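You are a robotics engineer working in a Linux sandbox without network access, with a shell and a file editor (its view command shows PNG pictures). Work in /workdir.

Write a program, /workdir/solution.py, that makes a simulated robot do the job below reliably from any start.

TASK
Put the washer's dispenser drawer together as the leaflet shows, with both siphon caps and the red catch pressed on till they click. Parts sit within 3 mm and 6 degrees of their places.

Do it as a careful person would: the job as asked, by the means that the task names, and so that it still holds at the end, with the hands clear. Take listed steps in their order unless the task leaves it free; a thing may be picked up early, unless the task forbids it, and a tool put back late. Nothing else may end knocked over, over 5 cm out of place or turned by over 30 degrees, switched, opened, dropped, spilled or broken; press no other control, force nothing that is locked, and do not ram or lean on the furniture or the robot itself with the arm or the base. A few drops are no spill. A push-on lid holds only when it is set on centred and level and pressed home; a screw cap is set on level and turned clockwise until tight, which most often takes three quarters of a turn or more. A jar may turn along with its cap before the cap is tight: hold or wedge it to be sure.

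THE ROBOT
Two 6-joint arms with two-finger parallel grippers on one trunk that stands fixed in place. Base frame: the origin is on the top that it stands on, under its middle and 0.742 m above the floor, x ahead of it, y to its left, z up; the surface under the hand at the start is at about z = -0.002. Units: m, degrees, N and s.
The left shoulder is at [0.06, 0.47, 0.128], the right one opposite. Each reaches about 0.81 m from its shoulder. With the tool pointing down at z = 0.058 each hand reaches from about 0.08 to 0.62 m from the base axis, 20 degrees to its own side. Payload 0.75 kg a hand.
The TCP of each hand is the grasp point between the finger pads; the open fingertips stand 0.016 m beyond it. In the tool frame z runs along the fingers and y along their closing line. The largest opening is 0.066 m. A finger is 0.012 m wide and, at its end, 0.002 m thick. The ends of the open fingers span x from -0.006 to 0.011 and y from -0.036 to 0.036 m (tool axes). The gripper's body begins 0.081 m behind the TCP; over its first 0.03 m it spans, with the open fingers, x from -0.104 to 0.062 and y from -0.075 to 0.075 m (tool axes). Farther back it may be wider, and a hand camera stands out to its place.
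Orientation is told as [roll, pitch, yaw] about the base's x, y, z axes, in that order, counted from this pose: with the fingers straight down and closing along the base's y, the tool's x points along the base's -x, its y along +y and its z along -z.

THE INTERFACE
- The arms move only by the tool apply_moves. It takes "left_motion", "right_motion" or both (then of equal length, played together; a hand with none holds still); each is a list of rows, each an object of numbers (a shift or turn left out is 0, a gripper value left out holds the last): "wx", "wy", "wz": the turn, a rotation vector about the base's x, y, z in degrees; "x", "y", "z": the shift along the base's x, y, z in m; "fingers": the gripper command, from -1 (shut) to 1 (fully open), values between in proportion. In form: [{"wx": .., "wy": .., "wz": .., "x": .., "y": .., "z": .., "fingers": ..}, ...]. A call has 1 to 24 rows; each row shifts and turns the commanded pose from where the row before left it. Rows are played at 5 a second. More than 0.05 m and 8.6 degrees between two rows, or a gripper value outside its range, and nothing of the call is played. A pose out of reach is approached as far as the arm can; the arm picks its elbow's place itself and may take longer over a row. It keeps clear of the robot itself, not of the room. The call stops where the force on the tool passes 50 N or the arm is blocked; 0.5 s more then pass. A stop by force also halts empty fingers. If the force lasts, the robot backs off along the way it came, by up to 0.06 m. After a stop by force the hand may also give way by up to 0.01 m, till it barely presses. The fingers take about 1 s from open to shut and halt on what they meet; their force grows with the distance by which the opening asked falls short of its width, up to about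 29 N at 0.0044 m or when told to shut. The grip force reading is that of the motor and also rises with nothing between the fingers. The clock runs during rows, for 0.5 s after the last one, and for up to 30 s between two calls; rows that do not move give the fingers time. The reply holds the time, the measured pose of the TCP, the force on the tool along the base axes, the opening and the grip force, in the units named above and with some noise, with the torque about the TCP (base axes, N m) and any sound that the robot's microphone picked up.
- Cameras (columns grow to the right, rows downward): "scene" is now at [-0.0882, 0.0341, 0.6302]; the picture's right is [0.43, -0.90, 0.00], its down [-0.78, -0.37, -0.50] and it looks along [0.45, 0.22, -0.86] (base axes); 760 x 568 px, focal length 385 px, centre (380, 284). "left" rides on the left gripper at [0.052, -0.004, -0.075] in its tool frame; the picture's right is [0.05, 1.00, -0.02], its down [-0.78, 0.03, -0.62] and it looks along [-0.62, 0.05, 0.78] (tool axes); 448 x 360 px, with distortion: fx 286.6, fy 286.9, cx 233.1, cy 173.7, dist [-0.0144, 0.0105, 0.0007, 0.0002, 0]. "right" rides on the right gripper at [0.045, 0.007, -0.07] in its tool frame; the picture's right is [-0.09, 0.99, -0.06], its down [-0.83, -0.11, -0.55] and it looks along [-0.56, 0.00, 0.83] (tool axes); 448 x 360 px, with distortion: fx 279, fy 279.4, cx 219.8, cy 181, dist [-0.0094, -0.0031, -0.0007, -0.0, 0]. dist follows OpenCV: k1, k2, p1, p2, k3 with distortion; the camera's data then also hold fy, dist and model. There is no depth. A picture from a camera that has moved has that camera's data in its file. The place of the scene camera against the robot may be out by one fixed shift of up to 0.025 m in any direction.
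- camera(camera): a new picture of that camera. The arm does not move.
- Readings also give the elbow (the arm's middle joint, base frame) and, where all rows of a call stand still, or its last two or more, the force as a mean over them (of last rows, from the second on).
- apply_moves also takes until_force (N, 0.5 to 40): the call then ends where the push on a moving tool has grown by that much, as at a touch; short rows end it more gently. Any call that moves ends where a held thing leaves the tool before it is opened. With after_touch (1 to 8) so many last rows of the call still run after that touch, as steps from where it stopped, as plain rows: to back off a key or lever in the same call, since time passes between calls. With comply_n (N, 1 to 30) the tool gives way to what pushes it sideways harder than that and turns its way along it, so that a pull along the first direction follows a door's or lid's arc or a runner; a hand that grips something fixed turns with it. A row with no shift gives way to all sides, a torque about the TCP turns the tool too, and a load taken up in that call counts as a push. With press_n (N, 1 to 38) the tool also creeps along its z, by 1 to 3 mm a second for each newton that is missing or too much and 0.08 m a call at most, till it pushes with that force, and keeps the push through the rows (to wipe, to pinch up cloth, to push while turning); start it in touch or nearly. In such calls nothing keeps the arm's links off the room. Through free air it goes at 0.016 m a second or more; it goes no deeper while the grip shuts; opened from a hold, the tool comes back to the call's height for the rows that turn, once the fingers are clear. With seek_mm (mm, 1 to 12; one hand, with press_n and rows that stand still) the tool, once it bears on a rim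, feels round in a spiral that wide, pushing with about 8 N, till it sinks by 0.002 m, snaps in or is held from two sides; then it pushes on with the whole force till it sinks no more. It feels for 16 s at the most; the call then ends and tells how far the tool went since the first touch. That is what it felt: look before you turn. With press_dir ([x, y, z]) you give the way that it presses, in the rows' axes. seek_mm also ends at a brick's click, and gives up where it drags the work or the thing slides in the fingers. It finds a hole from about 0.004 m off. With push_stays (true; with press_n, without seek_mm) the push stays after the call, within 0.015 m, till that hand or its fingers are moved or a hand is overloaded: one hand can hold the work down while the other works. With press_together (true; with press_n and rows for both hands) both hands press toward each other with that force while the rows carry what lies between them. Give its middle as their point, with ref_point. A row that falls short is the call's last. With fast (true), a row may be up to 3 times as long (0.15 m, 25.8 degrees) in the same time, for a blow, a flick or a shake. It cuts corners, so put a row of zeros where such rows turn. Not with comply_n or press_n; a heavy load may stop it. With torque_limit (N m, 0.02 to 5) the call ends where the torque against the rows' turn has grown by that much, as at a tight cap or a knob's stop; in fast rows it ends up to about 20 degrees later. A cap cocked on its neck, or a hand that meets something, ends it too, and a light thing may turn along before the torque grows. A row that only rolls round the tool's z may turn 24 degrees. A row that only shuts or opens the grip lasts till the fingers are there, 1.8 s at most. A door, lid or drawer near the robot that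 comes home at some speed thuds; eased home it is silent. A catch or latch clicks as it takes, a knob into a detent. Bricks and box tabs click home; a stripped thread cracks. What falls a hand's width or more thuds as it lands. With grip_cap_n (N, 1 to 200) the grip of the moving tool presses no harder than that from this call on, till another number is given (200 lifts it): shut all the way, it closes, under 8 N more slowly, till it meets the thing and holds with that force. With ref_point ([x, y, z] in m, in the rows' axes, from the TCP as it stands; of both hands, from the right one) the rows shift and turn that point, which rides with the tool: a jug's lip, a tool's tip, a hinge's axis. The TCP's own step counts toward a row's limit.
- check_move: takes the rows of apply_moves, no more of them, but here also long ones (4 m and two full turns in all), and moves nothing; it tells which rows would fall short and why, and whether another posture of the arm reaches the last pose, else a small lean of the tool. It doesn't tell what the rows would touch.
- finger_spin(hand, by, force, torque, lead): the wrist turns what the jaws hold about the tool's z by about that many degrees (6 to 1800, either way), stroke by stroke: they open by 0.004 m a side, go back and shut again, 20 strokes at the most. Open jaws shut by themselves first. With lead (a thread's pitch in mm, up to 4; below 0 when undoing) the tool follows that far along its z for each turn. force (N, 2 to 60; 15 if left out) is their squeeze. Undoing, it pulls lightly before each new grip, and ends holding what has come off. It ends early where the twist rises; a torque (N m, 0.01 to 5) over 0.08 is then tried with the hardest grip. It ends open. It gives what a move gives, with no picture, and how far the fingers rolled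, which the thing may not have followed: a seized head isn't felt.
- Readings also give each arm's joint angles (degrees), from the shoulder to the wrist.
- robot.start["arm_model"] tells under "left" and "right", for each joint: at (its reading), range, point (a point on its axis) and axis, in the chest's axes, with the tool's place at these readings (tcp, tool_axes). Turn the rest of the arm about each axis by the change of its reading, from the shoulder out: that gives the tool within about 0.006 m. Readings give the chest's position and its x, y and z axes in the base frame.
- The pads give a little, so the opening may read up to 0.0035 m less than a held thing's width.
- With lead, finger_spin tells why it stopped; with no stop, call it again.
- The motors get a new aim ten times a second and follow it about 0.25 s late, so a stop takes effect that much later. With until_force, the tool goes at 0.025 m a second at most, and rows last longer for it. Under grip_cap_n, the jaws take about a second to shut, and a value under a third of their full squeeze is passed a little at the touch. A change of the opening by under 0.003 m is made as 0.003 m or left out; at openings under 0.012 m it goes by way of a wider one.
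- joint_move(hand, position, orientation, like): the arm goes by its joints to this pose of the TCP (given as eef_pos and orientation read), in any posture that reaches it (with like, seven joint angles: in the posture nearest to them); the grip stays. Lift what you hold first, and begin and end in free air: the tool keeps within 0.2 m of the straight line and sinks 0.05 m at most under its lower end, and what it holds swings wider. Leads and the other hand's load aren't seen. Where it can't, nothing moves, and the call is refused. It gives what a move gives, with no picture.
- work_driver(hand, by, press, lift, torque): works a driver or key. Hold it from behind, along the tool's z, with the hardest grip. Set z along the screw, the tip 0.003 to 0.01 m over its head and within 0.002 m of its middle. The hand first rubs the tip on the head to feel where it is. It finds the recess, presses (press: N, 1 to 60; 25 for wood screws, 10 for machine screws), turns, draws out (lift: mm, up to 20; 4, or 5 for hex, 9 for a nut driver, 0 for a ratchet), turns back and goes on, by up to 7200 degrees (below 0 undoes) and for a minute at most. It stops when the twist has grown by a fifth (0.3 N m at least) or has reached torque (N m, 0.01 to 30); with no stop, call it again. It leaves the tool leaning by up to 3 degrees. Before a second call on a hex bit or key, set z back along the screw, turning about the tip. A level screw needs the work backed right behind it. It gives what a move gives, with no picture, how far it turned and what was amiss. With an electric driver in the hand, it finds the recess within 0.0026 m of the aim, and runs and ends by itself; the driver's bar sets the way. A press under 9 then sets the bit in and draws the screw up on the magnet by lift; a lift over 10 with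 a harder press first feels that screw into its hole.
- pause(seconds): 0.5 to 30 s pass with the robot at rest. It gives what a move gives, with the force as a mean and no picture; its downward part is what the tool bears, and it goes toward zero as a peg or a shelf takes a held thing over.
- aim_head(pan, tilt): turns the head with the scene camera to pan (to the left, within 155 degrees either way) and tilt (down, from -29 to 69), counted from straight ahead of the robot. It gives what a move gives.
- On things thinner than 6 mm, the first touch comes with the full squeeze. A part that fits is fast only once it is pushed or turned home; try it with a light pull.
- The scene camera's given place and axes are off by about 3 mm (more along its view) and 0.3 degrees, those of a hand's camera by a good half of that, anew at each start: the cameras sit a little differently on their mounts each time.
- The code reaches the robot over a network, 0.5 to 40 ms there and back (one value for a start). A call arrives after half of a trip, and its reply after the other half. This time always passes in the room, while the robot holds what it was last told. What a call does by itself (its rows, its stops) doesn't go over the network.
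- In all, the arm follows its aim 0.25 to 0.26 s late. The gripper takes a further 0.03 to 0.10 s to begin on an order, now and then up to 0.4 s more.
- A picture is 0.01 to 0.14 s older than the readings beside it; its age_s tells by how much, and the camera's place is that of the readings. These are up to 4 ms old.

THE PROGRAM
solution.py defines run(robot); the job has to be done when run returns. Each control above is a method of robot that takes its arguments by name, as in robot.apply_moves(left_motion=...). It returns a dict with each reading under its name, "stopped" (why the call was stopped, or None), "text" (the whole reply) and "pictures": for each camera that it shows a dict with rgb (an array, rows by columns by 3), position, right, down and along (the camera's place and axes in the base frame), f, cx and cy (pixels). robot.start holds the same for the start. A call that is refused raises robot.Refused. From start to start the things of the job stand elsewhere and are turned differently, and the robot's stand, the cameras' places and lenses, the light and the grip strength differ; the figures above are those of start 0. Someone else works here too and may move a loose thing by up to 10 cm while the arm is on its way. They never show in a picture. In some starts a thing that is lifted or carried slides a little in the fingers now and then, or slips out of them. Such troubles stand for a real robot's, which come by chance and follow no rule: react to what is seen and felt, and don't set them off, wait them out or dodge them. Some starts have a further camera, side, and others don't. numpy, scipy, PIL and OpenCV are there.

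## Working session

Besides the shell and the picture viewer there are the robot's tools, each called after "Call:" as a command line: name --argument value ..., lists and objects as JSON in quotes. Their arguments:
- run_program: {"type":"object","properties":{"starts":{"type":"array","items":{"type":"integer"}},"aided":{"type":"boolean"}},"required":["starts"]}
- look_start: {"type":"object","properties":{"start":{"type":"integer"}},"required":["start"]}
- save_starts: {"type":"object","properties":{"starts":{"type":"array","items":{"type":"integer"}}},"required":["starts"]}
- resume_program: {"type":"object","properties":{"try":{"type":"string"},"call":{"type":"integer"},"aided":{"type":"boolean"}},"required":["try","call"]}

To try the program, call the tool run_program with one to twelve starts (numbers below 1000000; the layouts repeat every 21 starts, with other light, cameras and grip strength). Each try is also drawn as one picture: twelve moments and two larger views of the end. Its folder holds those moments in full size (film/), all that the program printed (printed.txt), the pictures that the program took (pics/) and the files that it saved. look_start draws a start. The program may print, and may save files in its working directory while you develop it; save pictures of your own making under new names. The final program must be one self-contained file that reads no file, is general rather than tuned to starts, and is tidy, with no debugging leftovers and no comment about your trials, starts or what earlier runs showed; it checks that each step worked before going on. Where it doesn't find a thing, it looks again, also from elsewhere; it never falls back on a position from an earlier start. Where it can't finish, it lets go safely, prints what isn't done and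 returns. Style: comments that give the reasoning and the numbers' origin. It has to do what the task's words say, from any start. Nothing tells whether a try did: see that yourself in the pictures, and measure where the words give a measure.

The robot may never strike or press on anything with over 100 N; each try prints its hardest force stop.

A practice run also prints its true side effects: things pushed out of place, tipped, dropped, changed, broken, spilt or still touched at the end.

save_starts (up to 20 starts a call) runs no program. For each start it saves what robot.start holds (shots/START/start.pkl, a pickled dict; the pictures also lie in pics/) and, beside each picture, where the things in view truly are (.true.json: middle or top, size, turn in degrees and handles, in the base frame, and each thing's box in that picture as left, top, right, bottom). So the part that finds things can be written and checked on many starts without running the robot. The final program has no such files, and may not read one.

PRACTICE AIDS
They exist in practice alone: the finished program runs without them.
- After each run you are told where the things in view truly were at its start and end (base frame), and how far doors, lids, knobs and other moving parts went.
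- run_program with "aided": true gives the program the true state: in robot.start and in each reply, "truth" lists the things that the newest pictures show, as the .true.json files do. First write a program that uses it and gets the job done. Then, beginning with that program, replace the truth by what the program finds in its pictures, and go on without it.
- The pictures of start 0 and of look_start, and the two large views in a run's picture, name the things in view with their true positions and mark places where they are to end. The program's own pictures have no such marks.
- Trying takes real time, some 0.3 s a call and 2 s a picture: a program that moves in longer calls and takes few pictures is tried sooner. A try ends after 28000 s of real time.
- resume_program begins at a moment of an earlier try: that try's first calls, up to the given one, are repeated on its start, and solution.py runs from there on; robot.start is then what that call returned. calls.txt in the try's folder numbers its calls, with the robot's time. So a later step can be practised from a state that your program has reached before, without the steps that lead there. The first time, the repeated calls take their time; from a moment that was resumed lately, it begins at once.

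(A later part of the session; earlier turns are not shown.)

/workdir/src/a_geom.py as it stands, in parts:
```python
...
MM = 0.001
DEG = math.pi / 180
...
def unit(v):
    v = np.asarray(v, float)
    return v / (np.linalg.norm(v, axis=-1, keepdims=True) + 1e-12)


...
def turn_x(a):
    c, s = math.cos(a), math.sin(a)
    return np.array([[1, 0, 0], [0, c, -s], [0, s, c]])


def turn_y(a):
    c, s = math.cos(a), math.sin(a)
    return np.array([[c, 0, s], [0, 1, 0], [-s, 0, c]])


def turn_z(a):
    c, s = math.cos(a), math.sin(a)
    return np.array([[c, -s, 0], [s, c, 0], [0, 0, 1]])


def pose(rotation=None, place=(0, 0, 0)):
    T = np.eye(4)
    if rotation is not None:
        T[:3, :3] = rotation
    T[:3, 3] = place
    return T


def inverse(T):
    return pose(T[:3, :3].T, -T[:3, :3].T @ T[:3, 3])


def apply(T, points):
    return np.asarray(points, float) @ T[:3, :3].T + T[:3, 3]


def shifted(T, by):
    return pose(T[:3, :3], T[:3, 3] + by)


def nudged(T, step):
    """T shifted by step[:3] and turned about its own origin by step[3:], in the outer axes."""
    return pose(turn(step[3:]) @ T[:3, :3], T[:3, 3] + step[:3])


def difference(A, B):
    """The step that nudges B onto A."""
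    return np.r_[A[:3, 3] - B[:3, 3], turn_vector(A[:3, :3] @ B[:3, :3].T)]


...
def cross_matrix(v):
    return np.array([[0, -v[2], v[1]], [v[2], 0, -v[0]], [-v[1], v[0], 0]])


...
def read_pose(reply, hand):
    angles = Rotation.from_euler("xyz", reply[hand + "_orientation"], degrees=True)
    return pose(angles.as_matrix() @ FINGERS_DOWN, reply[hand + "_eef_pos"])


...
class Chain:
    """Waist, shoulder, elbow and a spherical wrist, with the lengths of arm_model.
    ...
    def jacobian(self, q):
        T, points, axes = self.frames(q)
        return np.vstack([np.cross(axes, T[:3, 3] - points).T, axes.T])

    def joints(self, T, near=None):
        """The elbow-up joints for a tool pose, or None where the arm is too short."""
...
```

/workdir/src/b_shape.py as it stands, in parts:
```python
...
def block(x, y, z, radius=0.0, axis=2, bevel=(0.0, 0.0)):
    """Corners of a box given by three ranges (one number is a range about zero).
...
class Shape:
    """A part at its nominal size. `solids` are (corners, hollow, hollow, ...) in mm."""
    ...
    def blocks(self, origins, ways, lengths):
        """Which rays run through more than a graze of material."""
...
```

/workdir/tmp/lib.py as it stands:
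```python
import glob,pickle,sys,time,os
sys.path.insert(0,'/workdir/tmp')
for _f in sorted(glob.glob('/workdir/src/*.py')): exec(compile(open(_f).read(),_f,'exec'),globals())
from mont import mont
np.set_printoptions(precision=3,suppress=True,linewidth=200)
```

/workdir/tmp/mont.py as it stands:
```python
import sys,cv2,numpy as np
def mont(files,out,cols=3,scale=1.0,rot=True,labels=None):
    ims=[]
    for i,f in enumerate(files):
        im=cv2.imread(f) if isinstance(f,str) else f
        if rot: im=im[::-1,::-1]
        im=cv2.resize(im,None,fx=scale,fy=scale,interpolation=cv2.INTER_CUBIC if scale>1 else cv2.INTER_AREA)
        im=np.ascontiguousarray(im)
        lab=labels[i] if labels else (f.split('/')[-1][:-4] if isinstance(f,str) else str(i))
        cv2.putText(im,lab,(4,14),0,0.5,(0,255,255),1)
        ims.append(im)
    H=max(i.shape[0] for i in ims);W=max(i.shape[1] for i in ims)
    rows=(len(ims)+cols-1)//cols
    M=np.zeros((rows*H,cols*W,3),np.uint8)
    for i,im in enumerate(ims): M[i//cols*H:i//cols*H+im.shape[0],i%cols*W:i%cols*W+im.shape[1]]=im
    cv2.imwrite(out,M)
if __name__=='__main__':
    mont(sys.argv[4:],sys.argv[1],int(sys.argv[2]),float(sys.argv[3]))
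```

```bash
cd /workdir; rm -f tmp/a.png tmp/b.png; cat > tmp/steps.py <<'E'
from lib import *
for s in (20,0,9):
    L=pickle.load(open(f'runs/006_start{s}/log.pkl','rb'));ch=Chain(L[0][2],'left');E=[]
    for i,(n,k,r) in enumerate(L):
        if n=='joint_move' and k['hand']=='left': C=read_pose({'left_orientation':k['orientation'],'left_eef_pos':k['position']},'left');j=0
        if k.get('tag')=='step':
            if n=='apply_moves':
                m=k['left_motion'][0];C=nudged(C,np.array([m.get(a,0)*(DEG if a[0]=='w' else 1) for a in('x','y','z','wx','wy','wz')]))
            T=read_pose(r,'left');q=ch.joints(T);e=(q-ch.joints(C))/DEG;E.append(e);j+=1
            if s==20 and len(E)<=75 and (j<=22 or j>48): print(j,C[:3,3]*1e3,T[:3,3]*1e3,e.round(2),r['left_force'],(ch.jacobian(q).T@np.r_[r['left_force'],r['left_wrist_torque']]).round(2))
    E=np.array(E).reshape(2,-1,6);print(s,'min',E.min(1).round(2).tolist(),'max',E.max(1).round(2).tolist())
L=pickle.load(open(f'runs/006_start20/log.pkl','rb'))
g=[r['pictures']['right']['rgb'][:,:,::-1] for n,k,r in L if k.get('tag')=='gripper']
f=[r['pictures']['right']['rgb'][:,:,::-1] for n,k,r in L if n=='camera' and k['camera']=='right' and k['tag']!='gripper']
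mont(g[:5]+[f[0],f[3],f[5]],'tmp/a.png',4,1)
E
python tmp/steps.py
```

```text
1 [302. 300. 170.] [299.8 299.  164.5] [-0.5   0.88  0.19  0.15  0.26 -0.83] [2.6, -1.8, 0.8] [ 0.03  0.07 -0.89 -0.05 -0.44 -0.02]
2 [304. 300. 170.] [300.4 300.3 164.5] [-0.46  0.52  0.55  0.15  0.26 -0.68] [-1.9, 0.9, -1.8] [-0.08  0.48  1.1  -0.11  0.43 -0.03]
3 [306. 300. 170.] [302.2 300.7 165.4] [-0.4   0.32  0.58  0.13  0.29 -0.72] [-4.5, 2.5, -2.3] [-0.1   0.5   2.05 -0.17  1.02 -0.06]
4 [308. 300. 170.] [303.  301.2 164.8] [-0.45  0.11  0.92  0.14  0.17 -0.67] [-4.1, 1.9, -1.4] [-0.23  0.29  1.64 -0.16  0.92  0.  ]
5 [310. 300. 170.] [305.3 302.  164.9] [-0.29  0.06  0.94  0.15  0.19 -0.51] [-4.5, 2.6, -2.1] [-0.1   0.47  2.04 -0.1   1.06 -0.02]
6 [312. 300. 170.] [307.4 301.9 164.4] [-0.25  0.16  0.94  0.1   0.18 -0.47] [-4.5, 2.3, -1.4] [-0.15  0.34  1.85 -0.2   1.09 -0.04]
7 [314. 300. 170.] [309.7 301.6 164.9] [-0.3   0.16  0.84  0.16  0.19 -0.53] [-3.7, 2.7, -1.7] [ 0.07  0.32  1.7  -0.02  0.89 -0.02]
8 [316. 300. 170.] [312.  301.1 165.6] [-0.37  0.08  0.78  0.19  0.11 -0.6 ] [-4.9, 3.4, -2.2] [ 0.03  0.29  2.08 -0.05  1.03  0.  ]
9 [314. 300. 170.] [312.  301.1 165.6] [-0.16  0.39  0.46  0.19  0.12 -0.4 ] [-2.6, 1.2, -2.6] [-0.1   0.61  1.44 -0.14  0.48 -0.04]
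10 [312. 300. 170.] [312.  301.1 165.6] [ 0.05  0.7   0.14  0.19  0.14 -0.19] [-0.3, -0.7, 0.3] [-0.21  0.03 -0.01 -0.18  0.09 -0.02]
11 [310. 300. 170.] [310.9 300.2 165. ] [ 0.04  1.01 -0.07  0.13  0.11 -0.28] [3.4, -1.9, 2.7] [ 0.11 -0.5  -1.65  0.03 -0.59 -0.01]
12 [308. 300. 170.] [308.6 299.9 163.5] [-0.01  1.21  0.03  0.09  0.04 -0.32] [6.2, -3.1, 1.1] [ 0.26 -0.03 -2.11  0.17 -1.31  0.02]
13 [306. 300. 170.] [307.3 299.2 164. ] [-0.08  1.32 -0.18  0.14  0.05 -0.4 ] [5.4, -4.0, 2.4] [-0.07 -0.48 -2.5  -0.12 -1.33  0.  ]
14 [304. 300. 170.] [304.7 300.1 164.4] [ 0.    1.11 -0.04  0.14  0.12 -0.42] [4.9, -2.9, 2.4] [ 0.12 -0.52 -2.23  0.03 -1.14  0.  ]
15 [302. 300. 170.] [303.  299.7 164. ] [-0.04  1.31 -0.15  0.15  0.18 -0.46] [5.4, -3.9, 1.4] [-0.07 -0.12 -2.14 -0.04 -1.27  0.04]
16 [300. 300. 170.] [300.1 299.8 163.3] [-0.12  1.2   0.11  0.15  0.03 -0.45] [5.0, -2.7, 2.2] [ 0.22 -0.27 -1.97  0.11 -0.93 -0.02]
17 [298. 300. 170.] [298.5 299.3 163.9] [-0.15  1.29 -0.09  0.14  0.14 -0.47] [5.9, -3.8, 1.5] [ 0.11 -0.1  -2.23  0.01 -1.3  -0.01]
18 [296. 300. 170.] [297.  299.6 163.8] [-0.08  1.28 -0.07  0.2   0.04 -0.42] [5.6, -3.2, 1.8] [ 0.22 -0.22 -2.17  0.12 -1.19 -0.02]
19 [294. 300. 170.] [295.8 299.6 164.2] [ 0.07  1.35 -0.2   0.12  0.05 -0.25] [5.2, -3.5, 0.6] [ 0.05  0.09 -1.83  0.01 -1.21  0.01]
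20 [292. 300. 170.] [293.8 298.7 164.9] [-0.11  1.37 -0.35  0.17  0.1  -0.44] [5.3, -2.3, 0.9] [ 0.35 -0.12 -1.84  0.22 -1.19  0.02]
21 [294. 300. 170.] [293.6 298.7 164.7] [-0.37  1.04  0.01  0.17  0.07 -0.7 ] [4.2, -3.0, 1.0] [ 0.01 -0.08 -1.66 -0.01 -1.01  0.01]
22 [296. 300. 170.] [293.6 298.7 164.6] [-0.6   0.74  0.32  0.17  0.05 -0.93] [0.7, -2.2, 0.5] [-0.4   0.06 -0.51 -0.33 -0.23  0.01]
49 [300. 300. 172.] [298.1 299.2 164.5] [-0.45  1.08  0.39  0.17  0.01 -0.68] [2.7, -2.3, -1.6] [-0.07  0.41 -0.68 -0.11 -0.9  -0.02]
50 [300. 300. 174.] [297.1 300.2 165.3] [-0.39  1.    0.7   0.13 -0.01 -0.6 ] [0.4, -0.6, -2.6] [-0.03  0.6   0.38 -0.09 -0.33 -0.04]
51 [300. 300. 176.] [296.8 300.3 165.9] [-0.42  1.09  0.89  0.15 -0.15 -0.64] [-0.3, -1.0, -4.6] [-0.29  1.17  1.04 -0.25 -0.28  0.  ]
52 [300. 300. 178.] [296.9 300.3 167.9] [-0.41  1.09  0.89  0.15 -0.14 -0.62] [-0.2, 0.0, -4.5] [-0.02  1.11  1.13 -0.08 -0.2  -0.01]
53 [300. 300. 180.] [296.5 300.4 170.1] [-0.44  1.    0.95  0.15 -0.11 -0.65] [-0.3, -0.8, -4.4] [-0.2   1.1   1.01 -0.16 -0.26 -0.04]
54 [300. 300. 182.] [296.5 300.5 172.4] [-0.44  1.05  0.83  0.17  0.09 -0.65] [-0.7, -0.7, -3.7] [-0.27  0.9   0.93 -0.23 -0.17 -0.01]
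55 [300. 300. 184.] [297.  300.  174.7] [-0.44  1.07  0.75  0.15  0.02 -0.66] [-0.7, -0.7, -3.5] [-0.23  0.79  0.83 -0.27 -0.21 -0.05]
56 [300. 300. 186.] [297.1 300.  175.8] [-0.43  1.1   0.89  0.15 -0.16 -0.64] [-0.6, -1.1, -3.8] [-0.39  0.95  0.88 -0.3  -0.22  0.03]
57 [300. 300. 184.] [297.2 300.  176.2] [-0.42  1.04  0.49  0.15  0.31 -0.63] [1.4, -0.9, -1.3] [ 0.03  0.67  0.16 -0.06 -0.13 -0.01]
58 [300. 300. 182.] [297.8 299.8 176.2] [-0.37  1.    0.14  0.13  0.56 -0.58] [2.9, -2.1, -1.3] [ 0.01  0.74 -0.36 -0.03 -0.53 -0.02]
59 [300. 300. 180.] [298.6 298.7 176.2] [-0.46  0.94 -0.19  0.14  0.59 -0.68] [4.1, -3.5, 2.5] [-0.11 -0.31 -1.94 -0.18 -0.9  -0.02]
60 [300. 300. 178.] [298.9 298.5 174.5] [-0.48  0.85 -0.17  0.18  0.43 -0.71] [2.1, -3.3, 1.8] [-0.43 -0.18 -1.28 -0.32 -0.53  0.  ]
61 [300. 300. 176.] [299.3 298.4 172.9] [-0.44  0.82 -0.22  0.16  0.37 -0.67] [2.4, -1.3, 2.0] [ 0.14 -0.32 -1.14  0.03 -0.39 -0.04]
62 [300. 300. 174.] [299.1 299.2 171.1] [-0.34  0.7  -0.14  0.16  0.41 -0.56] [3.6, -2.4, 2.7] [ 0.08 -0.44 -1.75  0.   -0.69 -0.04]
63 [300. 300. 172.] [299.7 299.  169.9] [-0.32  0.64 -0.23  0.2   0.35 -0.56] [2.4, -2.4, 3.3] [-0.14 -0.66 -1.67 -0.13 -0.49 -0.02]
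64 [300. 300. 170.] [299.2 299.4 167.6] [-0.32  0.54 -0.07  0.2   0.29 -0.56] [2.2, -1.5, 1.3] [ 0.03 -0.1  -0.91 -0.03 -0.35 -0.01]
65 [300. 300. 168.] [299.4 299.2 166.4] [-0.31  0.47 -0.15  0.18  0.31 -0.55] [1.9, -1.1, 2.4] [ 0.1  -0.42 -1.08  0.01 -0.23 -0.04]
66 [300. 300. 166.] [299.1 299.6 164.6] [-0.28  0.37 -0.1   0.18  0.34 -0.52] [1.6, -2.0, 3.3] [-0.22 -0.7  -1.44 -0.2  -0.3   0.01]
67 [300. 300. 164.] [298.5 299.9 162.5] [-0.3   0.25  0.04  0.18  0.32 -0.54] [3.3, -1.6, 2.2] [ 0.2  -0.37 -1.47  0.05 -0.57 -0.02]
68 [300. 300. 162.] [298.7 299.9 160.9] [-0.26  0.18  0.04  0.15  0.26 -0.5 ] [0.2, -0.9, 2.4] [-0.17 -0.52 -0.72 -0.15  0.03 -0.01]
69 [300. 300. 164.] [298.7 299.9 160.9] [-0.26  0.27  0.34  0.15 -0.13 -0.5 ] [-0.1, -0.8, 1.1] [-0.18 -0.39 -0.5  -0.17 -0.16 -0.03]
70 [300. 300. 166.] [298.2 300.1 161. ] [-0.27  0.4   0.58  0.12 -0.28 -0.49] [-1.9, 0.5, -1.5] [-0.18  0.2   0.76 -0.2   0.19 -0.02]
71 [300. 300. 168.] [296.9 301.  160.9] [-0.32  0.47  0.93  0.19 -0.28 -0.55] [-1.6, 1.1, -2.6] [ 0.03  0.52  1.1  -0.05  0.2  -0.04]
72 [300. 300. 170.] [297.  300.9 163.3] [-0.28  0.52  0.8   0.13 -0.12 -0.5 ] [-3.0, 1.1, -3.1] [-0.27  0.59  1.52 -0.19  0.4   0.02]
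73 [300. 300. 170.] [297.  300.9 163.4] [-0.34  0.55  0.75  0.21 -0.04 -0.58] [-2.7, 1.9, -3.0] [ 0.    0.54  1.53 -0.11  0.43 -0.01]
74 [300. 300. 170.] [297.  300.9 163.5] [-0.34  0.55  0.73  0.21 -0.02 -0.58] [-3.8, 0.8, -3.3] [-0.44  0.66  1.74 -0.36  0.52 -0.01]
75 [300. 300. 170.] [297.  300.9 163.5] [-0.06  0.36  0.92 -0.21 -0.31 -0.21] [-2.1, 2.7, -3.3] [0.28 0.67 1.66 0.15 0.47 0.  ]
20 min [[-0.63, -0.12, -0.35, -0.33, -0.58, -0.93], [-0.28, -0.42, -0.9, -0.38, -1.08, -0.51]] max [[0.37, 1.37, 1.14, 0.47, 0.59, 0.42], [0.41, 2.64, 2.41, 0.38, 0.85, 0.58]]
0 min [[-0.48, -0.06, -0.4, -0.47, -0.42, -0.57], [-0.33, 0.11, -1.41, -0.37, -0.75, -0.42]] max [[0.41, 1.39, 1.16, 0.47, 0.37, 0.41], [0.32, 2.78, 1.66, 0.45, 1.02, 0.4]]
9 min [[-0.39, -0.15, -0.38, -0.41, -0.45, -0.5], [-0.33, -0.26, -0.94, -0.41, -0.91, -0.38]] max [[0.44, 1.39, 1.31, 0.4, 0.59, 0.47], [0.41, 2.81, 2.07, 0.39, 0.8, 0.45]]
```

View /workdir/tmp/a.png

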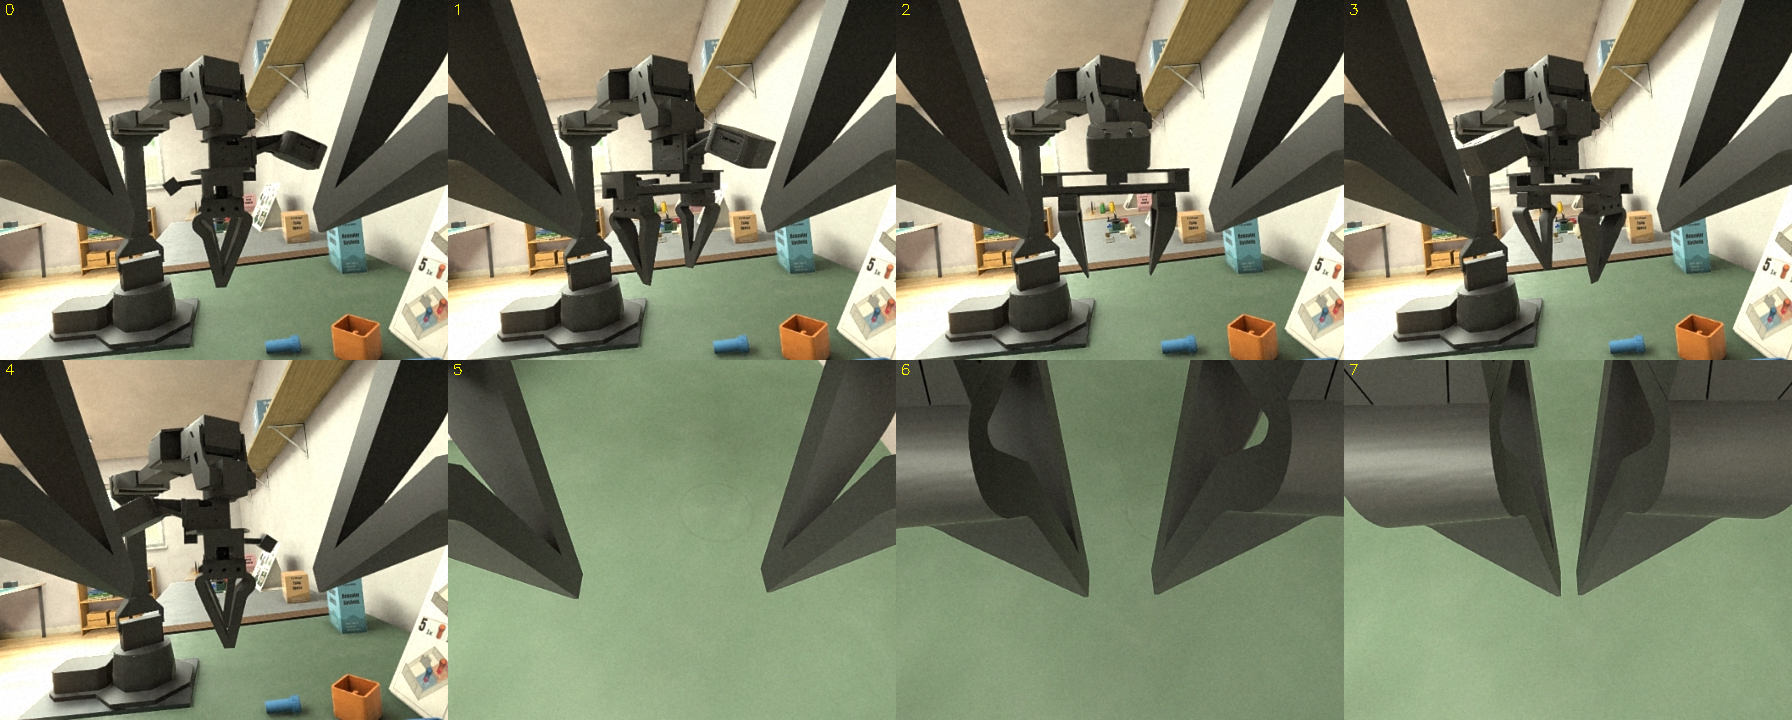

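```bash
cd /workdir; cat > src/d_picture.py <<'E'


# ----------------------------------------------------------------------------------------
# Pictures, and fitting a model's edges to them
# ----------------------------------------------------------------------------------------

def pixels_at(image, uv):
    """Bilinear look-up; uv has the shape (rows, columns, 2)."""
    return cv2.remap(image, uv.astype(np.float32), None, cv2.INTER_LINEAR,
                     borderMode=cv2.BORDER_CONSTANT)


class Picture:
    def __init__(self, data):
        self.rgb = data["rgb"]
        self.size = np.array(self.rgb.shape[1::-1])
        self.focal = np.array([data["f"], data.get("fy", data["f"])])
        self.centre = np.array([data["cx"], data["cy"]])
        self.lens = np.array(data.get("dist", np.zeros(5)), float)
        axes = np.c_[data["right"], data["down"], data["along"]]
        self.told = pose(Rotation.from_matrix(axes).as_matrix(), data["position"])
        self.hidden = np.zeros(self.rgb.shape[:2], np.uint8)
        self._slopes = {}

    def project(self, points):
        """Pixels of points given in the camera's frame (OpenCV's lens model)."""
        xy = np.clip(points[..., :2] / np.maximum(points[..., 2:], 2 * MM), -30, 30)
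        x, y = xy[..., 0], xy[..., 1]
        r2 = np.minimum(x * x + y * y, 1.6)
        k1, k2, p1, p2, k3 = self.lens
        radial = 1 + r2 * (k1 + r2 * (k2 + r2 * k3))
        bent = np.stack([x * radial + 2 * p1 * x * y + p2 * (r2 + 2 * x * x),
                         y * radial + 2 * p2 * x * y + p1 * (r2 + 2 * y * y)], -1)
        return bent * self.focal + self.centre

    def rays(self, uv):
        uv = np.asarray(uv, float)
        points = np.concatenate([(uv - self.centre) / self.focal, np.ones(uv.shape[:-1] + (1,))], -1)
        for _ in range(3):
            points[..., :2] += (uv - self.project(points)) / self.focal
        return unit(points)

    def hide(self, corners, margin):
        """Mark what a convex solid (corners in the camera's frame) covers."""
        outline = cv2.convexHull(self.project(corners).round().astype(np.int32))
        cv2.fillConvexPoly(self.hidden, outline, 1)
        cv2.polylines(self.hidden, [outline], True, 1, 2 * margin)

    def shows(self, uv, border=3):
        within = np.all((uv > border) & (uv < self.size - 1 - border), -1)
        at = np.clip(uv, 0, self.size - 1).round().astype(int)
        return within & (self.hidden[at[..., 1], at[..., 0]] == 0)

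    def slopes(self, blur):
        """Colour gradients in units of a step's height, relative to the local brightness."""
        if blur not in self._slopes:
            image = self.rgb.astype(np.float32)
            smooth = cv2.GaussianBlur(image, (0, 0), blur)
            level = cv2.blur(cv2.dilate(smooth.max(2), np.ones((9, 9))), (41, 41)) + 40
            gain = (2.5 * math.hypot(blur, 1.2) / 8 / level * (self.hidden == 0))[..., None]
            self._slopes[blur] = [cv2.Sobel(smooth, cv2.CV_32F, dx, 1 - dx) * gain for dx in (1, 0)]
        return self._slopes[blur]


BRIGHTER = np.array([0.33, 0.33, 0.33])


class Outline:
    """The edges of a model that a picture should show, the model being at T in the camera's frame.

    `others` are (model, pose) of things that may stand in front of it. The normals point from
    an edge's marked side (the part, or its lit top face) to the other side.
    """

    def __init__(self, picture, model, scale, T, others=(), thin=1):
        shape = model.shape
        eye = inverse(T)[:3, 3] / scale
        sight = eye - shape.points
        facing = np.einsum("nkj,nj->nk", shape.normals, unit(sight))
        front = facing > 0
        index = np.flatnonzero((front[:, 0] != front[:, 1]) | (shape.sharp & front[:, 0]))[::thin]
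        far = np.linalg.norm(sight[index], axis=1)
        index = index[~shape.blocks(shape.points[index], unit(sight[index]), far)]
        points = apply(T, shape.points[index] * scale)
        seen = picture.shows(picture.project(points)) & (points[:, 2] > 20 * MM)
        for other, U in others:
            local = apply(inverse(U), points[seen]) / scale
            way = inverse(U)[:3, 3] / scale - local
            seen[seen] = ~other.shape.blocks(local, unit(way), np.linalg.norm(way, axis=1))
        self.share = shape.length[index[seen]].sum() / max(shape.length[index].sum(), 1e-9)
        self.index = index = index[seen]
        self.points, points = shape.points[index] * scale, points[seen]
        self.uv = picture.project(points)

        def drawn(way):
            return (picture.project(points + way @ T[:3, :3].T * 1e-5) - self.uv) * 1e5

        along = drawn(shape.along[index])
        self.length = np.linalg.norm(along, axis=1) * shape.length[index] * scale * thin
        self.normal = unit(along[:, ::-1] * [1, -1])
        u, v = shape.normals[index, 0], shape.normals[index, 1]
        contour = front[index, 0] != front[index, 1]
        beyond = shape.points[index] + unit(u + v) * 0.3 * MM
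        self.rim = contour & ~shape.blocks(beyond, -unit(sight[index]), np.full(len(index), 1.0))
        top = (shape.normals[index, :, 2] > 0.9) & (facing[index] > 0.1)
        self.lit = ~self.rim & top.any(1)
        outward = np.where(contour[:, None], u + v, np.where(top[:, :1], v, u))
        self.normal *= np.where(np.sum(drawn(outward) * self.normal, 1) < 0, -1, 1)[:, None]
        # Other creases and steps show only faintly, and either way round.
        self.weight = self.length * np.where(self.rim, 1.0, np.where(self.lit, model.lit, 0.15))
        self.paints, self.picture = model.paints, picture

    def response(self, uv, blur):
        """How well the picture at uv (samples x trials x 2) shows each sample's edge."""
        dx, dy = (pixels_at(slope, uv) for slope in self.picture.slopes(blur))
        normal = self.normal.astype(np.float32)
        fall = -(dx * normal[:, None, :1] + dy * normal[:, None, 1:])
        result = fall @ BRIGHTER.astype(np.float32)
        faint = ~self.rim & ~self.lit
        result[faint] = np.abs(result[faint])
        result[self.rim] = (fall[self.rim] @ self.paints.T).max(2)
        return np.maximum(result, 0)

    def best_shift(self, reach, blur=2.0):
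        """The shift within `reach` pixels that lays the outline best on the picture's edges."""
        steps = np.arange(-(reach // 2.5), reach // 2.5 + 1) * 2.5
        shifts = np.array([(a, b) for a in steps for b in steps if math.hypot(a, b) <= reach])
        strength = self.response(self.uv[:, None] + shifts, blur)
        score = self.weight @ (strength / (strength + 0.15)) / self.weight.sum()
        score *= 1 - 0.15 * np.sum(shifts ** 2, 1) / reach ** 2
        return shifts[score.argmax()], score.max()

    def matches(self, reach, blur):
        """Offset along each normal to the likeliest edge, and that edge's strength."""
        steps = np.arange(-reach - 1, reach + 1.01, 0.5)
        r = self.response(self.uv[:, None] + self.normal[:, None] * steps[:, None], blur)
        before, here, after = r[:, :-4], r[:, 2:-2], r[:, 4:]
        peak = (here >= r[:, 1:-3]) & (here > r[:, 3:-1])
        merit = peak * here / (here + 0.25) * np.exp(-(steps[2:-2] / reach) ** 2)
        n, k = np.arange(len(r)), merit.argmax(1)
        bend = np.minimum(before[n, k] - 2 * here[n, k] + after[n, k], -1e-6)
        offset = steps[k + 2] + np.clip((before[n, k] - after[n, k]) / (2 * bend), -0.5, 0.5)
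        return offset, here[n, k] * peak[n, k]


class Fit:
    """A model's pose in the camera's frame, found by pulling its edges onto the picture's.

    `spread` is the covariance of the guess (shift, turn; camera's axes). Afterwards `support`
    is the part of the outline that lies on edges, `evidence` its length in pixels, and
    `information` and `pull` are the picture's normal equations at `pose`.
    """

    NOISE = 0.35     # pixels, for each STRETCH pixels of edge: neighbours err alike
    STRETCH = 20.0

    def __init__(self, picture, model, scale, guess, spread, others=(), start=None,
                 reaches=(7, 5, 3, 2, 2)):
        self.pose = guess if start is None else start
        self.support = self.evidence = self.share = 0.0
        stiffness = np.linalg.inv(spread)
        for reach in reaches:
            outline = Outline(picture, model, scale, self.pose, others, 2 if reach > 4 else 1)
            if len(outline.uv) < 8:
                self.support = self.evidence = 0.0
                return
            offset, strength = outline.matches(reach, 1.3 if reach > 4 else 0.7)
            aims = outline.uv + outline.normal * offset[:, None]
            clear = strength ** 2 / (strength ** 2 + 0.06 ** 2)
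            for width in (reach, reach / 2, reach / 3, reach / 3):
                points = apply(self.pose, outline.points)
                miss = np.sum((aims - picture.project(points)) * outline.normal, 1)
                side = outline.normal * picture.focal / points[:, 2:]
                move = np.c_[side, -np.sum(side * points[:, :2], 1) / points[:, 2]]
                J = np.c_[move, np.cross(points - self.pose[:3, 3], move)]
                agree = clear / (1 + (miss / (0.6 + width)) ** 2) ** 2
                w = outline.weight * agree / (self.STRETCH * self.NOISE ** 2)
                self.information, pull = J.T @ (J * w[:, None]), J.T @ (w * miss)
                step = np.linalg.solve(self.information + stiffness,
                                       pull + stiffness @ difference(guess, self.pose))
                self.pose, self.pull = nudged(self.pose, step), pull - self.information @ step
        self.outline, self.aims, self.agree = outline, aims, agree
        self.evidence, self.share = outline.weight @ agree, outline.share
        self.support = self.evidence / outline.weight.sum()
        away = difference(self.pose, guess)
        self.surprise = away @ stiffness @ away


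def search_fit(picture, model, scale, guess, spread, others=()):
    """A fit from a guess that may be many pixels off: slide the whole outline first."""
    middle = apply(guess, model.shape.middle * scale)
    lever = np.c_[np.eye(3), -cross_matrix(middle - guess[:3, 3])]
    to_pixels = picture.focal[:, None] / middle[2] * np.c_[np.eye(2), -middle[:2] / middle[2]] @ lever
    scatter = to_pixels @ spread @ to_pixels.T
    reach = min(3 * math.sqrt(np.linalg.eigvalsh(scatter)[1]), 60)
    start = guess
    if reach > 5:
        outline = Outline(picture, model, scale, guess, others, 2)
        if len(outline.uv) >= 8:
            shift = outline.best_shift(reach)[0]
            start = nudged(guess, spread @ to_pixels.T @ np.linalg.solve(scatter + np.eye(2), shift))
    return Fit(picture, model, scale, guess, spread, others, start)
E
cat > tmp/fing.py <<'E'
from lib import *
from scipy.optimize import least_squares
# silhouette points of the fingers vs. a convex finger model, with per-camera mount offsets
D=[]
for si,s in enumerate((20,0,9)):
    L=pickle.load(open(f'runs/006_start{s}/log.pkl','rb'));st=L[0][2]
    for n,k,r in L:
        if n=='camera' and k['tag']!='gripper' and k['tag']>0.003:
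            h=k['camera'];p=Picture(r['pictures'][h]);M=inverse(read_pose(st,h))@Picture(st['pictures'][h]).told
            D.append((si*2+(h=='right'),k['tag'],p,M))
def finger(P): 
    return np.array([[P[0],0,P[2]],[P[1],0,P[2]],[P[0],P[3],P[2]],[P[1],P[3],P[2]],[P[4],0,-36],[P[5],0,-36],[P[0]+(P[4]-P[0])*(P[2]-P[7])/(P[2]+36),P[6],P[7]],[P[1]+(P[5]-P[1])*(P[2]-P[7])/(P[2]+36),P[6],P[7]]])*MM
P=np.array([-3,6,16,2,-16,19,15,-22.]+[0]*18)
def lines(P,c,w,p,M,sg):
    F=(finger(P)+[0,w/2,0])*[1,sg,1];M2=shifted(M,P[8+3*c:11+3*c]*MM);uv=p.project(apply(inverse(M2),F))
    t=np.linspace(.15,.85,8)[:,None];o=[];nn=[]
    for a,b,f in((0,1,1),(0,4,.7),(3,7,.6),(1,3,1)):
        X=F[a]+(F[b]-F[a])*(t*f if (a,b)!=(1,3) else np.full((1,1),.5));q=p.project(apply(inverse(M2),X));d=unit(uv[b]-uv[a]);n=np.array([d[1],-d[0]]);n*=np.sign(n@(q[0]-uv.mean(0)));o.append(q);nn.append(np.tile(n,(len(q),1)))
    return np.vstack(o),np.vstack(nn)
for R in (16,10,5,3,3):
    A=[]
    for c,w,p,M in D:
        for sg in(1,-1):
            q,n=lines(P,c,w,p,M,sg);st=np.arange(-R,R+.1,.25);dx,dy=(pixels_at(s,q[:,None]+n[:,None]*st[:,None])[...,1] for s in p.slopes(.7))
            r=dx*n[:,:1]+dy*n[:,1:];A.append((q+n*st[r.argmax(1)][:,None],n,(r.max(1)>.1)&p.shows(q,8)))
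    def res(P):
        o=[P[8:]*1.0,[(P[2]-16)*20]];i=0
        for c,w,p,M in D:
            for sg in(1,-1):
                a,n,g=A[i];i+=1;o.append((np.sum((lines(P,c,w,p,M,sg)[0]-a)*n,1))[g])
        return np.concatenate(o)
    r=least_squares(res,P,loss='cauchy',f_scale=R/4,max_nfev=8);P=r.x;print(P[:8],np.median(abs(r.fun)))
print(P[8:].reshape(-1,3))
ims=[]
for c,w,p,M in [D[1],D[7],D[11]]:
    im=p.rgb[:,:,::-1].copy()
    for sg in(1,-1):
        for q in lines(P,c,w,p,M,sg)[0]: cv2.circle(im,tuple(q.round().astype(int).tolist()),1,(0,0,255),-1)
        for F,col in((finger(P),(0,255,255)),(block((-16,20),(0,17),(-62,-24))*MM,(255,255,0))):
            F=(F+[0,w/2,0])*[1,sg,1]
            cv2.polylines(im,[cv2.convexHull(p.project(apply(inverse(shifted(M,P[8+3*c:11+3*c]*MM)),F)).round().astype('i4'))],True,col)
    ims.append(im)
mont(ims,'tmp/a.png',3,1)
E
rm -f tmp/a.png; python tmp/fing.py
```

```text
[  0.044   7.741  16.759   2.501 -13.261  19.852  15.862 -21.681] 0.6688019342639744
[ -0.774   7.443  17.314   2.063 -12.45   19.686  15.991 -21.625] 0.3777992393140467
[ -1.162   8.825  16.005   1.582  -8.086  19.19   18.852 -23.569] 0.2621907798597902
[-0.053  9.872 16.002  1.569 -7.239 19.698  5.735  7.299] 0.2574275071182848
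[-0.083  9.836 16.002  1.531 -7.31  19.408  6.935  4.697] 0.2638230701345052
[[-0.233  0.76  -0.702]
 [ 3.122 -1.167 -4.981]
 [-0.387 -0.64   0.803]
 [ 2.847  0.868 -2.565]
 [ 0.598  1.588 -1.613]
 [-0.221  0.422 -0.526]]
```

View /workdir/tmp/a.png

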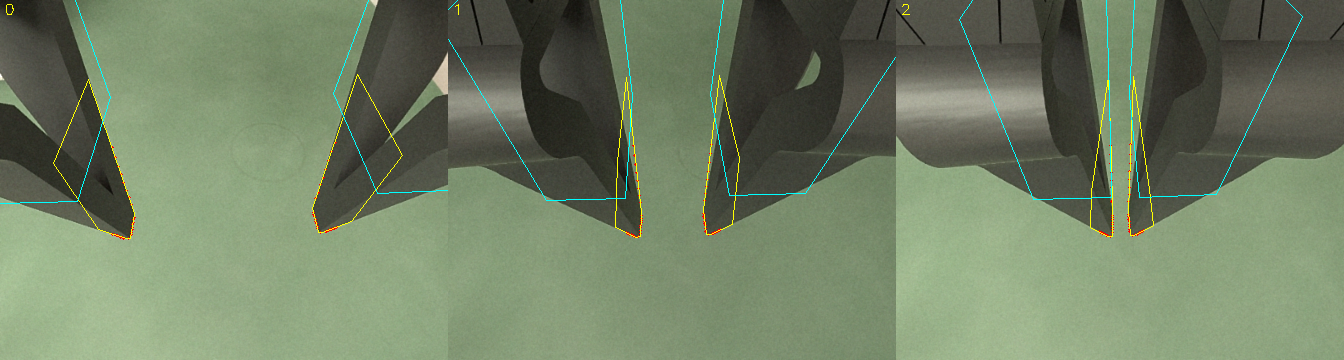

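```bash
cd /workdir; python - <<'E'
s=open('tmp/fing.py').read()
a=s.index('def finger');b=s.index('def lines')
s=s[:a]+'''def finger(P): 
    return np.array([[P[0],P[2],16],[P[1],P[2],16],[P[0],P[2]+1.5,16],[P[1],P[2]+P[3],16],[P[4],P[5],-36],[20,P[5],-36],[-12,P[6],-22],[P[7],P[6],-22]])*MM
P=np.array([-1,9,0,2,-16,3,22,17.]+[0]*18)
'''+s[b:]
s=s.replace("[(P[2]-16)*20]","[0]").replace("(0,4,.7),(3,7,.6)","(0,4,1),(3,7,.9)").replace("block((-16,20),(0,17),(-62,-24))","np.vstack([block((-16,20),(3,24),(-62,-22)),block((-16,20),(3,45),(-62,-50))])")
open('tmp/fing.py','w').write(s)
E
rm -f tmp/a.png; python tmp/fing.py
```

```text
[ -0.666   9.418  -0.121   1.721 -19.228   5.168  20.603  16.103] 0.30584295383244103
[ -0.816   9.182  -0.034   1.587 -19.856   5.28   18.522  16.624] 0.20932659271192566
[ -0.385   9.619  -0.026   1.587 -19.32    5.237  18.709  16.993] 0.2329442975919948
[ -0.16    9.846  -0.024   1.593 -19.007   5.207  18.692  17.215] 0.24311460536028803
[ -0.141   9.853  -0.024   1.586 -18.99    5.197  18.708  17.215] 0.2474027515843749
[[-0.236  0.723 -0.66 ]
 [ 3.145 -1.153 -4.945]
 [-0.405 -0.712  0.903]
 [ 2.851  0.927 -2.552]
 [ 0.631  1.527 -1.543]
 [-0.21   0.452 -0.568]]
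```

View /workdir/tmp/a.png

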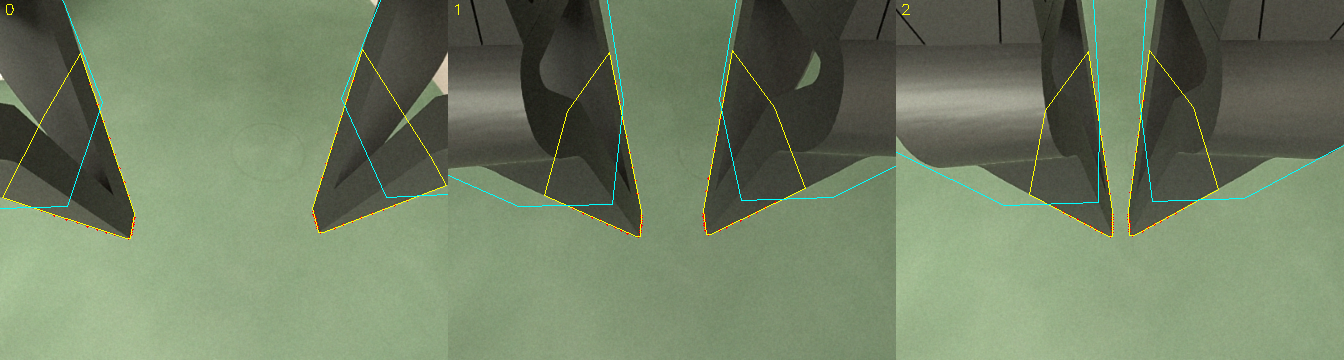

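```bash
cd /workdir; cat > src/c_models.py <<'E'


class Model:
    def __init__(self, solids, spacing, paints, lit):
        self.shape = Shape(solids, spacing)
        self.paints, self.lit = np.float32(paints), lit


WHITE = [(0.55, -0.1, 0.55)]
ORANGE = [(1.0, -0.45, -0.35)]
BLUE = [(-0.55, -0.25, 1.0)]
GREY = [(0.8, -1.6, 0.8), (-0.3, -0.3, -0.3), (-0.7, 0.0, 0.7)]

FINGER_END = np.array([(x, y, 16.5) for x in (-0.5, 9.5) for y in (0, 1.6)] + [
    (-19.4, 5.2, -35.5), (19.5, 5.2, -35.5), (-14, 18.7, -21.5), (16.9, 18.7, -21.5)]) * MM
FINGER_ROOT = np.vstack([block((-14, 17), (4, 19), (-62, -21.5)),
                         block((-19, 20), (5, 45), (-62, -50))]) * MM


def finger_solids(width):
    return [(part + [0, width / 2, 0]) * [1, side, 1]
            for side in (1, -1) for part in (FINGER_END, FINGER_ROOT)]
E
cat > tmp/calib.py <<'E'
from lib import *
from types import SimpleNamespace as NS
def drawer(p):
    yi=p.yf+p.tf;w=p.w
    return [(block(p.b,(p.yf,93.5),(0,p.h)),block((-p.b+w,p.xd-w/2),(yi,93.5-w),(3,p.h)),block((p.xd+w/2,p.b-w),(yi,p.y1-w/2),(3,p.h)),block((p.xd+w/2,p.b-w),(p.y1+w/2,p.y2-w/2),(3,p.h)),block((p.xd+w/2,p.b-w),(p.y2+w/2,93.5-w),(3,p.h))),
     (block(p.b,(p.yf,yi),(p.h,p.hf)),),(block(p.tw,(p.yt,p.yt+p.tt),(p.t0,p.th),4,1),),(block(33,(p.yt+p.tt,p.yf),(2,p.th-4)),),
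     (block((p.xp-p.pw,p.xp+p.pw),(p.yp-p.pt,p.yp+p.pt),(3,p.zp),p.pt-.2),),(block((p.xp-p.gw,p.xp+p.gw),(p.yp-p.gt,p.yp+p.gt),(p.zp,p.zt),p.gt-.2,2,(0,1)),)]+[
     (block(x,(p.yg+s*p.rs-p.rt,p.yg+s*p.rs+p.rt),(3,p.rh)),) for x in((-p.b+w,-p.b+w+p.rl),(p.xd-w/2-p.rl,p.xd-w/2)) for s in(1,-1)]
def insert(p): return [(block(p.a,p.b,(0,p.h),p.r),block(p.a-p.w,p.b-p.w,(3,p.h),p.ri)),(rod(p.pr,(3,p.ph),(0,1)),)]
def cap(p): return [(rod(p.r,(0,p.zh)),rod(p.ri,(0,30))),(rod(p.R,(p.zh,54),(0,p.bv)),)]
def catch(p): return [(block(14,p.t,(0,p.h),p.r,2,(0,p.bv)),block(14-p.w,p.t-p.w,(0,12),5.5))]
def gate(p): return [(block(32,p.t,(0,p.h)),),(block(p.a,p.tt,(p.z0,p.H),1.5,2,(0,1)),),(block(p.bl,p.bw,(p.bz,0)),),(block(p.bl,(p.s0,p.s1),(0,p.bh)),),(block(p.bl,(-p.s1,-p.s0),(0,p.bh)),)]
def fascia(p): return [(block(75,(p.y0,p.y1),(0,p.h),p.r,1,(p.bv,0)),),(block(p.hw,(p.hy,p.y0),(p.h0,p.h1),2.5,0),),(block(p.cw,(p.y1,13),(0,p.ch)),block(p.ci,(p.y1,13),(0,p.cz)))]
SP={'dispenser drawer':(drawer,dict(yf=-87.8,tf=2.7,b=64,h=36,xd=6.5,y1=.9,y2=58.9,yg=23,xp=34.5,yp=75.5,zt=41,tw=38,th=45.8,hf=56.5,w=2.4,yt=-93.5,tt=3,t0=1,pw=14,pt=9,zp=30,gw=9,gt=4,rs=3.4,rt=1.1,rh=34,rl=4),5,WHITE,.7,28),
'softener insert':(insert,dict(a=26.2,b=41.2,h=46,r=4.5,w=2.5,ri=2,pr=4.5,ph=34),4,BLUE,.6,23),
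'bleach insert':(insert,dict(a=26.2,b=26.2,h=46,r=4.5,w=2.5,ri=2,pr=4.5,ph=34),4,ORANGE,.6,23),
'softener siphon cap':(cap,dict(r=8.5,zh=42,ri=6,R=11.5,bv=1),3,BLUE,.15,27),
'release catch':(catch,dict(t=9,h=22,r=8.5,bv=1,w=3),2,ORANGE,.15,11),
'liquid gate':(gate,dict(t=1.5,h=32,a=14,tt=4,z0=28,H=52,bl=45,bw=25,bz=-6,s0=2.5,s1=14,bh=14),3,GREY+ORANGE,.3,26),
'fascia panel':(fascia,dict(y0=-7,y1=6,h=69,r=4,bv=1.5,hw=40,hy=-13,h0=14,h1=22,cw=45,ch=52,ci=34,cz=44),5,WHITE,.4,34.5)}
FIX={'softener insert':'b','bleach insert':'b'}
def truepose(t,zc,s):
    R=turn_z(t['yaw']*DEG)
    if 'cap' in t['name']: R=R@turn_y(-t['tilt']*DEG)
    if 'catch' in t['name']: R=R@turn_x(90*DEG)
    return pose(R,np.array(t['centre'])-R[:,2]*zc*MM*s)
def load(runs,name):
    V=[]
    for run in runs:
        L=pickle.load(open(f'runs/{run}/log.pkl','rb'));st=L[0][2];T={t['name']:t for t in st['truth']}
        s=sum(T['dispenser drawer']['size']+T['fascia panel']['size'][:1])/.521
        for i,(n,k,r) in enumerate(L):
            if n=='camera' and k['tag']==name:
                h=k['camera'];p=Picture(r['pictures'][h]);M=inverse(read_pose(st,h))@Picture(st['pictures'][h]).told
                for F in finger_solids(.066): p.hide(apply(inverse(M),F),9)
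                V.append(NS(p=p,s=s,run=run,h=h,M=M,i=i,read=read_pose(L[i-1][2],h),rep={a:b for a,b in L[i-1][2].items() if a!='pictures'},cmd=L[i-1][1],W=truepose(T[name],SP[name][5],s),ch=Chain(st,h)))
    return V
def draw(p,o,z=2,box=None):
    im=cv2.resize(p.rgb[:,:,::-1],None,fx=z,fy=z,interpolation=cv2.INTER_CUBIC)
    for q,r,l in zip(o.uv,o.rim,o.lit): cv2.circle(im,tuple((((q+.5)*z-.5)*16).round().astype(int).tolist()),12,(255,0,255) if r else (0,0,255) if l else (255,128,0),-1,cv2.LINE_AA,4)
    if box:
        a=np.maximum(o.uv.min(0)-10,0)*z;b=(o.uv.max(0)+10)*z;im=im[int(a[1]):int(b[1]),int(a[0]):int(b[0])]
    return im
if __name__=='__main__':
  for name in [n for n in SP if any(a in n for a in sys.argv[1].split(','))]:
    build,P,sp,paints,lit,zc=SP[name];P=dict(P)
    V=load(['005_start%d'%s for s in ((20,41,19,4,0,16) if 'drawer' in name else (20,41))],name)
    keys=[k for k in P if k!=FIX.get(name)]
    for it in range(7):
        m=Model(build(NS(**P)),sp,paints,lit);sh=m.shape
        def pts(P):
            c=np.vstack([x for s in build(NS(**P)) for x in s])*MM;a=c[sh.rows[:,0].astype(int)];b=c[sh.rows[:,1].astype(int)];return a+(b-a)*sh.rows[:,2:3]
        dP=np.stack([(pts({**P,k:P[k]+1e-3})-sh.points)/1e-3 for k in keys],2)
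        H=np.eye(len(keys))*.5;g=np.zeros(len(keys))
        for v in V:
            G=inverse(v.p.told)@v.W;A=np.block([[np.eye(3),-cross_matrix(G[:3,3])],[np.zeros((3,3)),np.eye(3)]]);S=A@np.diag([.008**2]*3+[(2.5*DEG)**2]*3)@A.T
            v.f=f=search_fit(v.p,m,v.s,G,S) if it<2 or v.f.support<.4 else Fit(v.p,m,v.s,G,S,start=v.f.pose,reaches=(3,3) if it<5 else (2,2))
            v.p._slopes={}
            if f.support<.3: continue
            o=f.outline;X=apply(f.pose,o.points);miss=np.sum((f.aims-v.p.project(X))*o.normal,1);side=o.normal*v.p.focal/X[:,2:];mv=np.c_[side,-np.sum(side*X[:,:2],1)/X[:,2]]
            J=np.c_[mv,np.cross(X-f.pose[:3,3],mv)];K=np.einsum('nj,njk->nk',mv@f.pose[:3,:3]*v.s,dP[o.index]);w=o.weight*f.agree/2.45
            St=np.linalg.inv(S);Ai=np.linalg.inv(J.T@(J*w[:,None])+St);B=J.T@(K*w[:,None])
            H+=K.T@(K*w[:,None])-B.T@Ai@B;g+=K.T@(w*miss)-B.T@Ai@(J.T@(w*miss)+St@difference(G,f.pose))
        d=np.linalg.solve(H,g)*1.5
        for k,x in zip(keys,d): P[k]+=x
        if 'catch' in name: P['r']=min(P['r'],P['t']-.1)
        if 'bv' in P: P['bv']=max(P['bv'],.2)
    sup=np.array([v.f.support for v in V]);print(name,np.percentile(sup,[0,10,50,90]),' '.join('%s=%.2f(%.2f)'%(k,P[k],e) for k,e in zip(keys,np.sqrt(np.diag(np.linalg.inv(H))))))
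    pickle.dump([dict(run=v.run,h=v.h,M=v.M,i=v.i,read=v.read,told=v.p.told,rep=v.rep,cmd=v.cmd,W=v.W,s=v.s,pose=v.f.pose,info=getattr(v.f,'information',None),sup=v.f.support) for v in V],open('tmp/fits_%s.pkl'%name.split()[-1],'wb'))
    B=sorted([v for v in V if v.f.support>0],key=lambda v:-v.f.evidence)[:6]
    mont([draw(v.p,Outline(v.p,m,v.s,v.f.pose),2 if 'drawer' in name or 'fascia' in name else 3,True) for v in B],'tmp/c_%s.png'%name.split()[-1],3,1,True,[v.run[-2:]+' %d'%v.i for v in B])
E
export OMP_NUM_THREADS=1 OPENBLAS_NUM_THREADS=1; (time python tmp/calib.py drawer) 2>&1 | grep -v -e user -e sys & python tmp/calib.py insert,cap,catch,gate,fascia; wait
```

```text
softener insert [0.745 0.755 0.866 0.895] a=26.26(0.03) h=43.17(0.19) r=6.36(0.12) w=3.30(0.03) ri=2.91(0.25) pr=4.75(0.17) ph=32.71(0.46)
bleach insert [0.865 0.889 0.925 0.957] a=26.22(0.03) h=43.43(0.21) r=6.35(0.12) w=3.37(0.03) ri=2.87(0.25) pr=4.96(0.14) ph=32.91(0.41)
softener siphon cap [0.854 0.861 0.889 0.908] r=8.97(0.04) zh=42.10(0.22) ri=6.00(0.00) R=12.29(0.30) bv=1.57(0.27)
release catch [0.849 0.854 0.931 0.955] t=9.16(0.25) h=22.06(0.18) r=9.06(0.42) bv=1.73(0.22) w=4.92(0.99)
liquid gate [0.667 0.691 0.752 0.826] t=1.63(0.06) h=32.74(0.24) a=13.92(0.08) tt=3.99(0.09) z0=27.54(0.78) H=52.91(0.30) bl=45.03(0.16) bw=25.13(0.10) bz=-2.94(0.16) s0=2.57(0.05) s1=14.12(0.07) bh=14.18(0.13)
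fascia panel [0.619 0.643 0.741 0.873] y0=-7.77(0.07) y1=5.78(0.05) h=67.22(0.30) r=0.19(0.14) bv=2.30(0.22) hw=38.01(0.41) hy=-12.56(0.12) h0=11.43(0.46) h1=17.48(1.01) cw=44.51(0.13) ch=48.08(0.37) ci=30.76(0.19) cz=45.96(0.45)
dispenser drawer [0.215 0.66  0.797 0.867] yf=-86.73(0.24) tf=3.08(0.01) b=64.17(0.08) h=34.55(0.05) xd=5.50(0.01) y1=1.82(0.12) y2=58.76(0.05) yg=23.38(0.09) xp=33.98(0.05) yp=75.42(0.03) zt=39.80(0.12) tw=37.84(0.06) th=48.58(0.08) hf=54.60(0.08) w=3.36(0.01) yt=-93.76(0.24) tt=3.00(0.02) t0=6.74(0.08) pw=13.18(0.03) pt=8.06(0.03) zp=28.89(0.07) gw=8.71(0.09) gt=3.93(0.10) rs=4.23(0.02) rt=1.60(0.02) rh=34.57(0.07) rl=3.82(0.03)

real	0m50.152s
```

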